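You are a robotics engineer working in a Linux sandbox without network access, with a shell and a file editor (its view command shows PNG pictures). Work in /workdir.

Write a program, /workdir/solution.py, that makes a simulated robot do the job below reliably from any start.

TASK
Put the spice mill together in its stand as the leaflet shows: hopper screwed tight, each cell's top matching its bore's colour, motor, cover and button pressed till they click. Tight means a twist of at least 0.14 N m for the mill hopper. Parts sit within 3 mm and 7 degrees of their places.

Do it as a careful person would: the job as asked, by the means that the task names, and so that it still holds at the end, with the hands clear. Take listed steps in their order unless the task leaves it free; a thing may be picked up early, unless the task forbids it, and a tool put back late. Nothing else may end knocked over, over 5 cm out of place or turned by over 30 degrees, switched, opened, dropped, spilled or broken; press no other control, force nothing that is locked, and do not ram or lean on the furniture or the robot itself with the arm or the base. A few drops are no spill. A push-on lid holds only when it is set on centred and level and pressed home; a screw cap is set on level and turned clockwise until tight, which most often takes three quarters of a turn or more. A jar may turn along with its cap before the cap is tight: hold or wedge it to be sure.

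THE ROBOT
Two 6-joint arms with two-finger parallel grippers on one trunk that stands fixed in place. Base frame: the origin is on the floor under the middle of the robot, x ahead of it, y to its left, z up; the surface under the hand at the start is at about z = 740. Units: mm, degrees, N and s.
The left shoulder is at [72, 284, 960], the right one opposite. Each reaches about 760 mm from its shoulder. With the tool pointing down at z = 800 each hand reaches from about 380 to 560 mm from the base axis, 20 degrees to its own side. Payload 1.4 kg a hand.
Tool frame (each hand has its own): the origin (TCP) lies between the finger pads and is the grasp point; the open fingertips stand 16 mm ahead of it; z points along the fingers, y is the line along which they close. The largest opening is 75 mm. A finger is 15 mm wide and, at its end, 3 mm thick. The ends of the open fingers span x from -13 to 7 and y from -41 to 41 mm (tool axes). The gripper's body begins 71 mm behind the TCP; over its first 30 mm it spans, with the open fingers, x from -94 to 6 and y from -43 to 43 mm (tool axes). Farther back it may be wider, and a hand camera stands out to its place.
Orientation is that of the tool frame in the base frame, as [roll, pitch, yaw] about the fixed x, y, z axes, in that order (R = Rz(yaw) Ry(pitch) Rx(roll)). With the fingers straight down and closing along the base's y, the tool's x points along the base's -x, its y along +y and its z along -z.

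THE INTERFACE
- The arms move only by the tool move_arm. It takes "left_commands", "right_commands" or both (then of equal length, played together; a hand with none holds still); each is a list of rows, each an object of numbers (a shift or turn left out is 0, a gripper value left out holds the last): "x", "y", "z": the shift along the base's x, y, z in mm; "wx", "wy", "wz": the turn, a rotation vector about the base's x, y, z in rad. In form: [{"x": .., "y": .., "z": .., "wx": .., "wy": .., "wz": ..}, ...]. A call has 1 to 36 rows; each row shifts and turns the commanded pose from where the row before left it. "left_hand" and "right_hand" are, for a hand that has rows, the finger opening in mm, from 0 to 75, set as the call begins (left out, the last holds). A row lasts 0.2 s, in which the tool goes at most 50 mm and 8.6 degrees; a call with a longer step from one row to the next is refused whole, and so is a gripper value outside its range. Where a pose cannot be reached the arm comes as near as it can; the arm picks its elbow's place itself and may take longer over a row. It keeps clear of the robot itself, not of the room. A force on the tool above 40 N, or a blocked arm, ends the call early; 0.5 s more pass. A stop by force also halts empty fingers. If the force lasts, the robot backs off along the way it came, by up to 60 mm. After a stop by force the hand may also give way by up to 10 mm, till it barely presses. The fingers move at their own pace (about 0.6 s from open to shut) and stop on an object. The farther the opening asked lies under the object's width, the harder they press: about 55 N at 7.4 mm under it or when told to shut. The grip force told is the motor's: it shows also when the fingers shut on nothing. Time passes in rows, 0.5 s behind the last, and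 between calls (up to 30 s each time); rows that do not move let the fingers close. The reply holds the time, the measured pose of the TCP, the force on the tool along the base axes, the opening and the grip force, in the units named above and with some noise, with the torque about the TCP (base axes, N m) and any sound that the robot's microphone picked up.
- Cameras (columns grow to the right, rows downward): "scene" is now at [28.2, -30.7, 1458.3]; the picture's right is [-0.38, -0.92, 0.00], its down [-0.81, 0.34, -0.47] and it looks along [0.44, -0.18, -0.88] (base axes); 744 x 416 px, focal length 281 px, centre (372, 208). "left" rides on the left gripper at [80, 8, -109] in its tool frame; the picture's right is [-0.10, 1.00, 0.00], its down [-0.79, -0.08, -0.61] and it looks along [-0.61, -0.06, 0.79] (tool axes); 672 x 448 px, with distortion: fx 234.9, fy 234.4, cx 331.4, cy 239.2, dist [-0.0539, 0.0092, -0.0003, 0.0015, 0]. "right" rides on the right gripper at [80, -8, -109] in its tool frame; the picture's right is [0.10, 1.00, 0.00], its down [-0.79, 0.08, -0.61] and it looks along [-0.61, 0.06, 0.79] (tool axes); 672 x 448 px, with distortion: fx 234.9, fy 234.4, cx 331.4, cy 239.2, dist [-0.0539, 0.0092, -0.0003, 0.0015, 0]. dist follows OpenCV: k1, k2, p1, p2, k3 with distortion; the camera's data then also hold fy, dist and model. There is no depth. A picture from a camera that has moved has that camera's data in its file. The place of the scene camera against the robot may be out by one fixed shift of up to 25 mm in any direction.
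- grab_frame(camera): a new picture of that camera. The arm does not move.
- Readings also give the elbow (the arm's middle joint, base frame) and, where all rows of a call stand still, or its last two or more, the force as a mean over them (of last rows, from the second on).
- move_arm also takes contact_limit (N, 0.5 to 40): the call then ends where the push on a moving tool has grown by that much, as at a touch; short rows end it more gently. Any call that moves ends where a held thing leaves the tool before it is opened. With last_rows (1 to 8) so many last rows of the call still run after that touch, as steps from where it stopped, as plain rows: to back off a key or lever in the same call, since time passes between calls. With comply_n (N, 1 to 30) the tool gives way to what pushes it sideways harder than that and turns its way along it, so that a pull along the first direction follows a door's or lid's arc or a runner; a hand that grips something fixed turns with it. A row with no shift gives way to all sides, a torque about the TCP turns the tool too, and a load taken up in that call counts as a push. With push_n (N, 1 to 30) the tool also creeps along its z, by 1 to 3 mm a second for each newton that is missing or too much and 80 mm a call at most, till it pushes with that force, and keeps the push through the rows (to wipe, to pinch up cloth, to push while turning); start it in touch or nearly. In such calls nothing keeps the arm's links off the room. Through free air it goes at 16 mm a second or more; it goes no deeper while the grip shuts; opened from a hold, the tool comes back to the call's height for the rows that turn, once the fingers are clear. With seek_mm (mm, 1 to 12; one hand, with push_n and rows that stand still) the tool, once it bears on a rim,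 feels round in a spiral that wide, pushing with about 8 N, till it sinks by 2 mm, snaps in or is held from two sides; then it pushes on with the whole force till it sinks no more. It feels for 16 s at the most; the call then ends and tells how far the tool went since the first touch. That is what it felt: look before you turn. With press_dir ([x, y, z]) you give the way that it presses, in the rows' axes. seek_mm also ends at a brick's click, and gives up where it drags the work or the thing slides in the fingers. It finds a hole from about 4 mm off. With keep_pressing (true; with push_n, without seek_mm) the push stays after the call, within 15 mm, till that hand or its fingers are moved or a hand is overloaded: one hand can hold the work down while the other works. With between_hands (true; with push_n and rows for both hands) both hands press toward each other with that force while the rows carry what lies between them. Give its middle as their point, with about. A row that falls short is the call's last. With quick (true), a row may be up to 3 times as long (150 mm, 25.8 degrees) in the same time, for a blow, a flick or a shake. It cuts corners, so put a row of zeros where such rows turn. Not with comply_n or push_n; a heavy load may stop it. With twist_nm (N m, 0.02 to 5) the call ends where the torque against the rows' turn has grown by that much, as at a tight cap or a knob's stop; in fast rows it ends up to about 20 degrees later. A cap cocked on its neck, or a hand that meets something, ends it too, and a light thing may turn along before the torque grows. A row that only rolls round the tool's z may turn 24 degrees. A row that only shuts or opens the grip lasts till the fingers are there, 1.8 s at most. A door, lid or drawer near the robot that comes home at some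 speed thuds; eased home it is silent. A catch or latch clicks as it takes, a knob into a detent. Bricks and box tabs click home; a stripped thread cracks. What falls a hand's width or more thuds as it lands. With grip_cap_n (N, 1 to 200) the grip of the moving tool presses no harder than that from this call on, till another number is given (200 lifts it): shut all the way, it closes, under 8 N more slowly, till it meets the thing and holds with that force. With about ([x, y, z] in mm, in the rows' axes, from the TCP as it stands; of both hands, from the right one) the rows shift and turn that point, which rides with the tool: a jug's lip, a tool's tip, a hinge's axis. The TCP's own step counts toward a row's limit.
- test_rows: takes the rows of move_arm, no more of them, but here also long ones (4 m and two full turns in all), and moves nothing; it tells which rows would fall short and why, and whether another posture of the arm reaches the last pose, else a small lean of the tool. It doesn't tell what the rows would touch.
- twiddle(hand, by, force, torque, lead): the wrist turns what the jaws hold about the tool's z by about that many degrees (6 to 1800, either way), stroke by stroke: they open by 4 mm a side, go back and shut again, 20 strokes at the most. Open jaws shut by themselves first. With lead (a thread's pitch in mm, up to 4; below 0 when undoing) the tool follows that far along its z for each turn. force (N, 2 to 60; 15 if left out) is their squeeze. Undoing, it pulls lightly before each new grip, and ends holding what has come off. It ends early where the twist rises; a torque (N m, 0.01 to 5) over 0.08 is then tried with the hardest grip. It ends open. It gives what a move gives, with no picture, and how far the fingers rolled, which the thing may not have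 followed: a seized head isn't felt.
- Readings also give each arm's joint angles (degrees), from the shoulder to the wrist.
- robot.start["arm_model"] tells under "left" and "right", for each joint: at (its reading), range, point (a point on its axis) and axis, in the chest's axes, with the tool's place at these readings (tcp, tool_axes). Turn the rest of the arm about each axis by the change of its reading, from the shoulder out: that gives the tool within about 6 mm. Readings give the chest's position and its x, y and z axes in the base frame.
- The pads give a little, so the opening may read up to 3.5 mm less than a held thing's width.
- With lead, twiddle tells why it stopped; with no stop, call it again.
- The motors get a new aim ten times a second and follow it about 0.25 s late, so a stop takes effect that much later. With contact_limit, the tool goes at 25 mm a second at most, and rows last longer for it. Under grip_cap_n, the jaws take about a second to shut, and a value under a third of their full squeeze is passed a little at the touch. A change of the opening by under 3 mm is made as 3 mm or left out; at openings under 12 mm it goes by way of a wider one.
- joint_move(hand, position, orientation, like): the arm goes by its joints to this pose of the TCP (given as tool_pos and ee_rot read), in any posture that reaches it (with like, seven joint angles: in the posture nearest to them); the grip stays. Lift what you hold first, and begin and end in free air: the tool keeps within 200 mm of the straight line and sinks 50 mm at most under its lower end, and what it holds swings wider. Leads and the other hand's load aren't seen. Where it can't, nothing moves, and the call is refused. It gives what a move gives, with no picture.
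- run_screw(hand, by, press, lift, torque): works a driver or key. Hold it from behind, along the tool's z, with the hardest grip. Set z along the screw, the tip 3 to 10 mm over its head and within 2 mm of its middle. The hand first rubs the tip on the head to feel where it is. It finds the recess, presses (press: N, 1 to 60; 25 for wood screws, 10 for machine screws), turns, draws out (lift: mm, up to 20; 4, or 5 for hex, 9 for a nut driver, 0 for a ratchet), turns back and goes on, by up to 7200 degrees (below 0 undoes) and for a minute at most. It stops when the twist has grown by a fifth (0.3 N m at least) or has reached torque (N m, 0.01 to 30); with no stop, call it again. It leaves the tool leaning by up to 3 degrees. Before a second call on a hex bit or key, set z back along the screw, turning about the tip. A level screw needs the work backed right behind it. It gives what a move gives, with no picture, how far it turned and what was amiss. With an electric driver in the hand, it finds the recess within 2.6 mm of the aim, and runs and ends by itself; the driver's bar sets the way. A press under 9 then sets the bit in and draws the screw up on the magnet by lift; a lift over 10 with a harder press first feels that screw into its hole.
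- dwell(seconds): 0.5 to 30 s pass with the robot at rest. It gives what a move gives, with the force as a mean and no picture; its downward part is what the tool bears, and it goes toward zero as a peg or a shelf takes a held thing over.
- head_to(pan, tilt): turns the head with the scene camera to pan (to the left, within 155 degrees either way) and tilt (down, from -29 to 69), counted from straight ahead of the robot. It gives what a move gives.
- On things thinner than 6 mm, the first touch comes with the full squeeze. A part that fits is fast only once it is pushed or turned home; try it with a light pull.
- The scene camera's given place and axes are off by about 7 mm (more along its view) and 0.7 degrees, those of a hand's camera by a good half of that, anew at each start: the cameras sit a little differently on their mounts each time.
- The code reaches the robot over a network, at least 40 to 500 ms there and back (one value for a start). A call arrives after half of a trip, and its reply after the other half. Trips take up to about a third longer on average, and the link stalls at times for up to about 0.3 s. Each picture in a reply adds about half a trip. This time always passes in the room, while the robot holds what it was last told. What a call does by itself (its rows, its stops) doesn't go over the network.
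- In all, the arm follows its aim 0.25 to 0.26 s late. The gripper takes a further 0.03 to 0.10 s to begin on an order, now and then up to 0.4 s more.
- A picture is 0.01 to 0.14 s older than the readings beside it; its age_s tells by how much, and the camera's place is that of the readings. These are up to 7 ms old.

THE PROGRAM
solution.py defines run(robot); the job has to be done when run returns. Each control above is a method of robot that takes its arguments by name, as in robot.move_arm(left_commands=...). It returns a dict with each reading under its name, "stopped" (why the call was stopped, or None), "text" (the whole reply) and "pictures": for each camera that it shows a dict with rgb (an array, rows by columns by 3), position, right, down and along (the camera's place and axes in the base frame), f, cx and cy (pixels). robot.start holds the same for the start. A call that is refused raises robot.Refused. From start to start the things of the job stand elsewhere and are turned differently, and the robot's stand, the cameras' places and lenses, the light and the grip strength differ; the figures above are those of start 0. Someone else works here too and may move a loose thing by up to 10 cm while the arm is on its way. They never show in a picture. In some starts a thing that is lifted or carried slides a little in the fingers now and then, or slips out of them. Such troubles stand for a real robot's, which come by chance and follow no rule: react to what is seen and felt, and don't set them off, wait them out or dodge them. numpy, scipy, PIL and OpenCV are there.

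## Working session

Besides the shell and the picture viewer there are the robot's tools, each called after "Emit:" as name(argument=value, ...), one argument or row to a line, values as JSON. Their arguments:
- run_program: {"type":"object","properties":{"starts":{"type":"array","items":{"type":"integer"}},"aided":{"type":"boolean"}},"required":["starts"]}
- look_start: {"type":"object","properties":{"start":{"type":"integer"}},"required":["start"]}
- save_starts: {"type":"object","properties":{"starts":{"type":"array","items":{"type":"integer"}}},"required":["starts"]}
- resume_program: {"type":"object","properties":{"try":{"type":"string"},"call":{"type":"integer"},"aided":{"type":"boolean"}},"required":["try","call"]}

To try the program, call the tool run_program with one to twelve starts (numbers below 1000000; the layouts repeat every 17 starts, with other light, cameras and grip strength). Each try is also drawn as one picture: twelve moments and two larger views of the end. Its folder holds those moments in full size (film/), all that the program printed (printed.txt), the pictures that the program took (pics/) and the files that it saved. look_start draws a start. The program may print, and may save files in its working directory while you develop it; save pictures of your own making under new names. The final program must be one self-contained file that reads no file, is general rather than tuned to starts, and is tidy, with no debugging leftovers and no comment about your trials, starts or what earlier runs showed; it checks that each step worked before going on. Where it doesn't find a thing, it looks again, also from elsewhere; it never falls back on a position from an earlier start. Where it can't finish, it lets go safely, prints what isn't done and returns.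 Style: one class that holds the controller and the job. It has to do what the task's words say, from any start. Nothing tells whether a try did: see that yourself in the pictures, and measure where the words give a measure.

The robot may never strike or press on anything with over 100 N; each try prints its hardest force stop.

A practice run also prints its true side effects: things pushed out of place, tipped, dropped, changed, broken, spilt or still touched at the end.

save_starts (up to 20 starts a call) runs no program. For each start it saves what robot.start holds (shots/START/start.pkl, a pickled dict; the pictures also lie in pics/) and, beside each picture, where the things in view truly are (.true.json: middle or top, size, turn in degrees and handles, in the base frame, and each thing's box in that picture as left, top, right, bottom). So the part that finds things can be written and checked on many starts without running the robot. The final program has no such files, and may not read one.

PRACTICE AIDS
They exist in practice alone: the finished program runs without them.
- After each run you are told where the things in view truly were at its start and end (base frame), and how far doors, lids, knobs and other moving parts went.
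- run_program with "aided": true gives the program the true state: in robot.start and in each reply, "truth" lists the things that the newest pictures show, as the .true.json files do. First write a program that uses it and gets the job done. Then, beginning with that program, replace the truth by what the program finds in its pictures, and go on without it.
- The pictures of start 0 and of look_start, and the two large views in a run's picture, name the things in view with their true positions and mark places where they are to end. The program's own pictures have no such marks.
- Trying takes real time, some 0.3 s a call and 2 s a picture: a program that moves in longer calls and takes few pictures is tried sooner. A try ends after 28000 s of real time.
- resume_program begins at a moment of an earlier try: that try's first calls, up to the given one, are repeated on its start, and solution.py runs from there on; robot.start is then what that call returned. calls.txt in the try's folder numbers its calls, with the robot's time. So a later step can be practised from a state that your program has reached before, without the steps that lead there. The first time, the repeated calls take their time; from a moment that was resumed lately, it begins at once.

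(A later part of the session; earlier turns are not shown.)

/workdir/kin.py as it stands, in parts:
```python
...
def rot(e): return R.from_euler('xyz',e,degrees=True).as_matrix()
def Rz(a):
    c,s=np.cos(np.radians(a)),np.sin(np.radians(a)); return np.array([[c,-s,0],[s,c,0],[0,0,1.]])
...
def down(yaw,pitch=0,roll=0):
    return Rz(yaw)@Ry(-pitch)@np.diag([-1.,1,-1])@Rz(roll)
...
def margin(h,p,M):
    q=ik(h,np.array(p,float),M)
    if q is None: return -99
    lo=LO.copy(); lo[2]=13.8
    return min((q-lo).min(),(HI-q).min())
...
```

View /workdir/tmp/hleft.png

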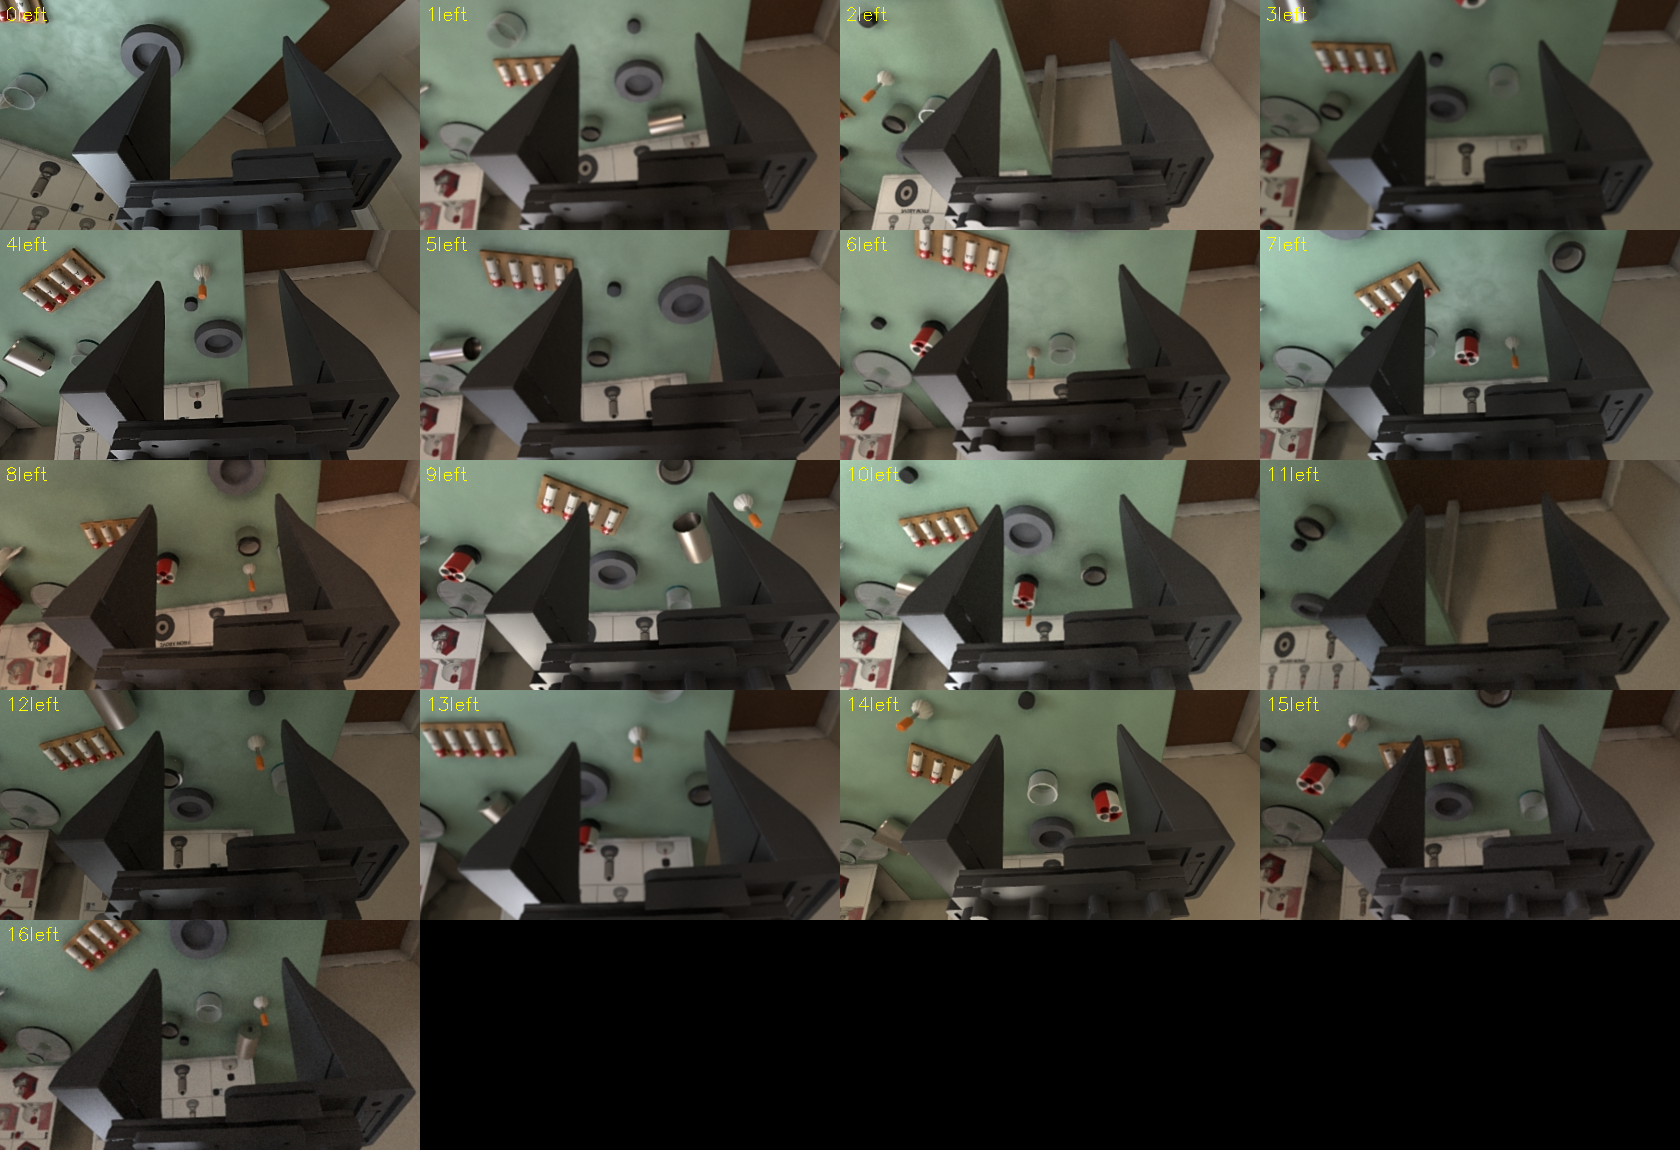

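View /workdir/tmp/hright.png

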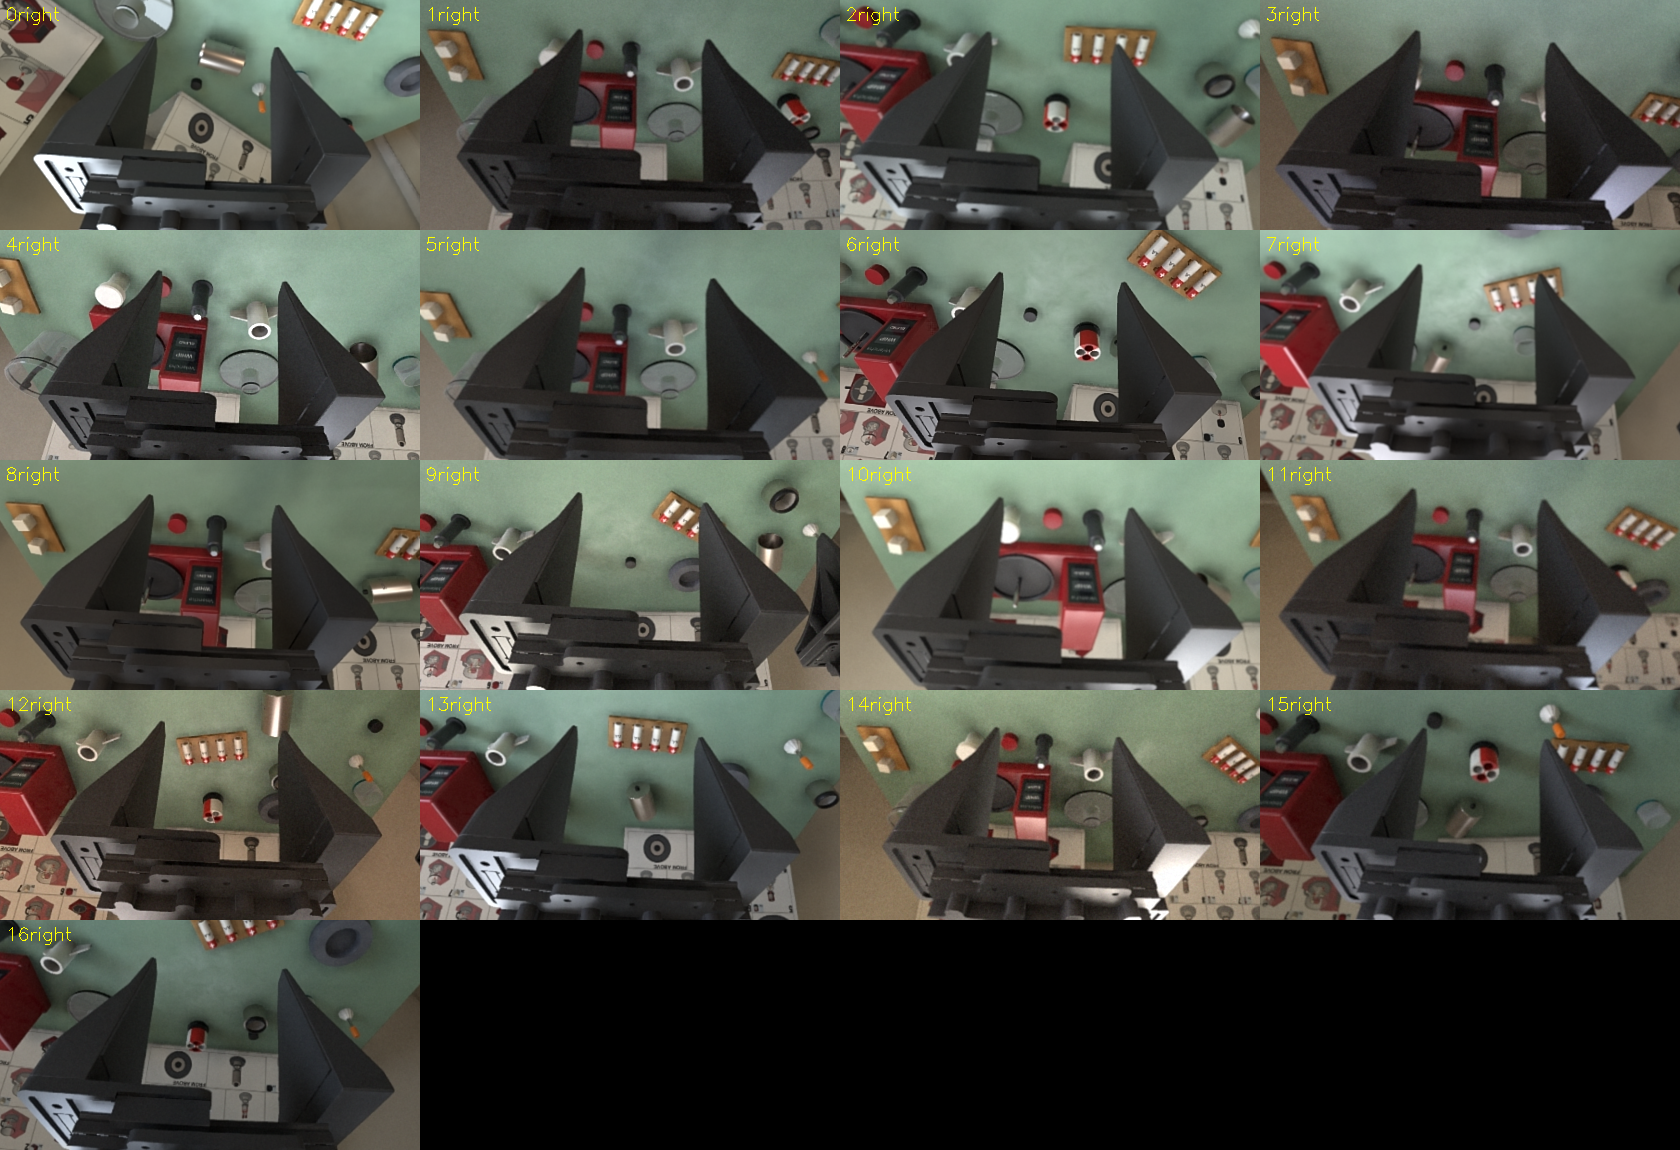

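```bash
cd /workdir; cat > base.py <<'E'
import pickle, cv2, time
np.set_printoptions(precision=1,suppress=True,linewidth=200)
class C:
    def __init__(s,robot):
        s.r=robot; s.o=robot.start; s.n=0
        s.cmd={h:(np.array(s.o[h+'_tool_pos']),rot(s.o[h+'_ee_rot'])) for h in('left','right')}
        s.truth={}
        s.note(s.o)
    def note(s,o):
        k=0
        for t in o.get('truth') or []:
            n=t['name']
            if n=='battery cell': n+=str(k); k+=1
            s.truth[n]=t
    def pose(s,h): return np.array(s.o[h+'_tool_pos']),rot(s.o[h+'_ee_rot'])
    def go(s,h,p,M=None,step=30,still=0,hand=None,**k):
        p0,M0=s.cmd[h]; p=np.array(p,float)
        if M is None: M=M0
        w=R.from_matrix(M@M0.T).as_rotvec(); d=p-p0
        n=min(36-still,int(max(np.linalg.norm(d)/step,np.linalg.norm(w)/0.12))+1)
        rows=[dict(zip(('x','y','z','wx','wy','wz'),map(float,np.r_[d,w]/n)))]*n+[{'x':0.}]*still
        if hand is not None: k[h+'_hand']=hand
        s.o=s.r.move_arm(**{h+'_commands':rows},**k)
        s.cmd[h]=(p,M)
        s.show(h,'cmd %s %s'%(p,R.from_matrix(M).as_euler('xyz',degrees=True)))
        return s.o
    def show(s,h,tag=''):
        o=s.o
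        print(o['time_s'],h,tag,'->',o[h+'_tool_pos'],o[h+'_ee_rot'],'F',o[h+'_ft_force'],'T',o[h+'_torque'],'gap',o[h+'_finger_gap'],o[h+'_grip_force'],o['stopped'],{k:v for k,v in o.items() if 'sound' in k or 'heard' in k})
    def pic(s,h,name):
        o=s.r.grab_frame(camera=h); s.note(o)
        p=dict(o['pictures'][h]); p['obs']={k:v for k,v in s.o.items() if k not in('pictures','text')}; p['truth']=o.get('truth'); p['cam']=h
        pickle.dump(p,open('%03d_%s.pkl'%(s.n,name),'wb')); s.n+=1
        return p
def bearing(h,p): return np.degrees(np.arctan2(p[1]-(300 if h=='left' else -300),p[0]-60))
E
cat > exp.py <<'E'
def run(robot):
    c=C(robot); h='left'
    c.go('right',[200,-450,980],down(-50))
    c.pic('scene','scene')
    T=dict(c.truth)
    for n in ['mill stand','mill button','grinding cone','motor unit','mill foot','mill hopper','mill cover','battery cell1']:
        t=T[n]; p=np.array(t['centre']); top=t['foot_top_z'][1]; b=bearing(h,p); u=Rz(b)@[1,0,0]
        for pitch,off,z in [(20,70,832),(25,0,832),(50,-10,832)]:
            q=np.r_[(p+u*off)[:2],z]
            while margin(h,q,down(b,pitch))<2: pitch+=3
            c.go(h,q,down(b,pitch),still=1)
            c.pic(h,n.replace(' ','_'))
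    for y in (280,200,120,40):
      for x,z,pitch in ((730,880,50),(700,830,45)):
        q=np.array([x,y,z]);b=bearing(h,q)*.5
        while margin(h,q,down(b,pitch))<2 and pitch<80: pitch+=3
        c.go(h,q,down(b,pitch),still=1); c.pic(h,'leaf')
E
cat > mk.sh <<'E'
#!/bin/bash
(sed '/^if __name__/,$d' kin.py; cat base.py; cat ${1:-exp.py}) > solution.py
E
chmod +x mk.sh; ./mk.sh
```

```text
(no output)
```

Emit:
run_program(
  starts=[4],
  aided=true,
)

```text
start 4: the program ran to its end; ended at 77 s after 66 calls; force stops 0; side effects: none; picture: runs/004_start4/film.png
truly, at the start (base frame, mm): mill stand middle [588.0, 339.0, 751.0], turned 92.0 degrees; mill foot middle [640.0, 151.0, 762.0], turned -152.0 degrees; grinding cone middle [428.0, 331.0, 773.0], turned -102.0 degrees; battery cell middle [393.0, 142.0, 755.0], turned -66.0 degrees; battery cell middle [407.0, 111.0, 755.0], turned -66.0 degrees; battery cell middle [421.0, 80.0, 755.0], turned -66.0 degrees; battery cell middle [436.0, 49.0, 755.0], turned -66.0 degrees; mill hopper middle [582.0, 64.0, 760.0], turned 133.0 degrees; motor unit middle [540.0, 186.0, 769.0], turned 100.0 degrees; mill cover middle [571.0, -49.0, 765.0], turned -151.0 degrees; mill button middle [488.0, 301.0, 747.0], turned 110.0 degrees; drive spindle middle [450.0, -383.0, 777.0], turned -90.0 degrees; paddle knob middle [450.0, -450.0, 748.0], turned 180.0 degrees; whipping paddle middle [480.0, -285.0, 769.0], turned -75.0 degrees; food pusher middle [450.0, -519.0, 767.0], turned -90.0 degrees; processor base middle [575.0, -471.0, 807.0], turned -90.0 degrees
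truly, at the end (base frame, mm): mill stand middle [588.0, 339.0, 751.0], turned 92.0 degrees; mill foot middle [640.0, 151.0, 762.0], turned -152.0 degrees; battery cell middle [393.0, 142.0, 755.0], turned -66.0 degrees; battery cell middle [407.0, 111.0, 755.0], turned -66.0 degrees; battery cell middle [421.0, 80.0, 755.0], turned -66.0 degrees; battery cell middle [436.0, 49.0, 755.0], turned -66.0 degrees; mill hopper middle [582.0, 64.0, 760.0], turned 133.0 degrees; motor unit middle [540.0, 186.0, 769.0], turned 100.0 degrees; mill cover middle [571.0, -49.0, 765.0], turned -151.0 degrees; spice mill leaflet middle [844.0, 114.0, 873.0], turned -90.0 degrees; cell rest middle [414.0, 95.0, 747.0], turned -66.0 degrees; processor lid middle [650.0, -265.0, 765.0], turned -180.0 degrees; drive spindle middle [450.0, -383.0, 777.0], turned -90.0 degrees; food pusher middle [450.0, -519.0, 767.0], turned -90.0 degrees; paddle knob middle [450.0, -450.0, 748.0], turned 180.0 degrees; whipping paddle middle [480.0, -285.0, 769.0], turned -75.0 degrees
 [-180.0, 24.9, 155.5] F [-0.8, 1.2, -0.5] T [-0.04, 0.0, 0.02] gap 74.9 0.0 None {}
44.9 left cmd [572.9  68.1 832. ] [180.   50.  155.7] -> [571.1, 67.9, 828.8] [-179.8, 49.6, 155.6] F [1.7, -0.7, 0.1] T [0.04, 0.02, -0.04] gap 74.9 0.0 None {}
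47.5 left cmd [628.8 -88.5 832. ] [-180.    53.   145.7] -> [630.8, -88.0, 837.4] [-179.6, 53.3, 146.1] F [-1.0, 0.5, 0.8] T [-0.03, -0.04, 0.02] gap 74.9 0.1 None {}
49.6 left cmd [571. -49. 832.] [-180.    34.   145.7] -> [570.7, -46.9, 830.1] [-179.9, 34.0, 145.6] F [-1.6, 0.9, 0.0] T [0.02, 0.0, 0.03] gap 74.9 0.1 None {}
51.6 left cmd [562.7 -43.4 832. ] [-180.    50.   145.7] -> [561.1, -41.3, 828.6] [-179.8, 49.4, 145.9] F [0.6, -0.7, -0.4] T [0.02, 0.0, 0.0] gap 74.9 0.1 None {}
54.1 left cmd [468.5  77.5 832. ] [180.   20.  151.4] -> [468.3, 77.3, 830.5] [-179.8, 20.1, 151.5] F [1.7, -1.2, 0.1] T [-0.01, -0.02, 0.0] gap 74.9 0.1 None {}
56.3 left cmd [407. 111. 832.] [180.   25.  151.4] -> [405.6, 110.2, 829.2] [-179.8, 24.7, 151.4] F [1.1, -1.4, -1.0] T [0.03, 0.03, -0.03] gap 74.9 0.1 None {}
58.5 left cmd [398.2 115.8 832. ] [180.   50.  151.4] -> [397.4, 116.7, 831.1] [-179.4, 49.7, 152.0] F [0.3, 0.2, 0.4] T [-0.02, 0.03, 0.01] gap 74.9 0.1 None {}
62.5 left cmd [730. 280. 880.] [180.   50.  179.1] -> [730.0, 279.3, 884.4] [179.8, 50.2, 178.6] F [1.0, 0.7, 0.9] T [0.01, 0.01, -0.03] gap 74.9 0.0 None {}
64.3 left cmd [700. 280. 830.] [180.   45.  179.1] -> [695.8, 279.6, 825.2] [179.9, 44.2, 178.9] F [-0.4, -0.1, -0.4] T [-0.02, 0.0, 0.01] gap 74.9 0.0 None {}
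66.5 left cmd [730. 200. 880.] [180.   50.  175.8] -> [729.0, 199.1, 881.0] [-179.6, 49.9, 175.8] F [3.0, -0.3, 0.0] T [0.02, 0.08, 0.03] gap 74.9 0.1 None {}
68.3 left cmd [700. 200. 830.] [-180.    45.   175.6] -> [697.9, 200.5, 830.2] [-180.0, 45.2, 175.2] F [-2.3, -0.1, 0.3] T [-0.03, 0.0, -0.04] gap 74.9 0.1 None {}
70.4 left cmd [730. 120. 880.] [180.   56.  172.5] -> [729.1, 119.7, 880.8] [-179.7, 55.8, 172.4] F [-3.2, 1.0, 0.7] T [0.02, 0.02, 0.01] gap 74.9 0.0 None {}
72.2 left cmd [700. 120. 830.] [180.   45.  172.1] -> [701.3, 121.2, 831.2] [179.7, 44.9, 171.9] F [3.1, -0.6, -0.4] T [0.03, 0.05, 0.0] gap 74.9 0.1 None {}
74.4 left cmd [730.  40. 880.] [180.   62.  169.4] -> [729.5, 39.5, 881.6] [-178.7, 61.9, 170.1] F [2.5, -1.2, -0.8] T [-0.01, 0.03, -0.01] gap 74.9 0.0 None {}
76.2 left cmd [700.  40. 830.] [180.   54.  168.9] -> [700.7, 40.8, 833.6] [179.8, 54.6, 168.7] F [-3.3, 2.7, 1.3] T [0.0, -0.02, 0.03] gap 74.9 0.1 None {}
```

```bash
cd /workdir; ls runs/004_start4; cat > mont.py <<'E'
import sys,pickle,glob,cv2,numpy as np
def load(f): return pickle.load(open(f,'rb'))
def mont(ims,cols,out):
    h=max(i.shape[0] for i in ims);w=max(i.shape[1] for i in ims)
    ims=[np.pad(i,((0,h-i.shape[0]),(0,w-i.shape[1]),(0,0))) for i in ims]
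    while len(ims)%cols: ims.append(np.zeros_like(ims[0]))
    cv2.imwrite(out,np.vstack([np.hstack(ims[i:i+cols]) for i in range(0,len(ims),cols)]))
def proj(p,X):
    X=np.asarray(X,float)-p['position']; x=X@p['right']/(X@p['along']); y=X@p['down']/(X@p['along'])
    if 'dist' in p:
        k1,k2,p1,p2,k3=p['dist']; r=x*x+y*y; g=1+k1*r+k2*r*r
        x,y=x*g+2*p1*x*y+p2*(r+2*x*x),y*g+p1*(r+2*y*y)+2*p2*x*y
    return np.stack([p['cx']+p['f']*x,p['cy']+p.get('fy',p['f'])*y],-1)
E
python3 - <<'E'
from mont import *
fs=sorted(glob.glob('runs/004_start4/*.pkl'))
import json
T={t['name']:t for f in fs for t in load(f)['truth']}
ims=[]
for f in fs[1:25]:
    p=load(f); n=f.split('/')[-1][4:-4].replace('_',' ')
    c=T[n]['centre'] if n in T else [407,111,755]
    u,v=proj(p,c).astype(int)
    im=np.pad(p['rgb'],((200,200),(200,200),(0,0)))[v+200-100:v+200+100,u+200-100:u+200+100][::-1,::-1,::-1]
    ims.append(cv2.resize(np.clip(255*(im/255.)**.75,0,255).astype(np.uint8),None,fx=3,fy=3,interpolation=cv2.INTER_CUBIC))
mont(ims[:9],3,'tmp/a.png');mont(ims[9:18],3,'tmp/b.png');mont(ims[18:],3,'tmp/c.png')
mont([cv2.resize(load(f)['rgb'][::-1,::-1,::-1],None,fx=1.4,fy=1.4,interpolation=cv2.INTER_CUBIC) for f in [fs[27],fs[28],fs[29],fs[31]]],2,'tmp/d.png')
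E
```

```text
000_scene.pkl
001_mill_stand.pkl
002_mill_stand.pkl
003_mill_stand.pkl
004_mill_button.pkl
005_mill_button.pkl
006_mill_button.pkl
007_grinding_cone.pkl
008_grinding_cone.pkl
009_grinding_cone.pkl
010_motor_unit.pkl
011_motor_unit.pkl
012_motor_unit.pkl
013_mill_foot.pkl
014_mill_foot.pkl
015_mill_foot.pkl
016_mill_hopper.pkl
017_mill_hopper.pkl
018_mill_hopper.pkl
019_mill_cover.pkl
020_mill_cover.pkl
021_mill_cover.pkl
022_battery_cell1.pkl
023_battery_cell1.pkl
024_battery_cell1.pkl
025_leaf.pkl
026_leaf.pkl
027_leaf.pkl
028_leaf.pkl
029_leaf.pkl
030_leaf.pkl
031_leaf.pkl
032_leaf.pkl
calls.txt
film
film.png
pics
printed.txt
solution.py
```

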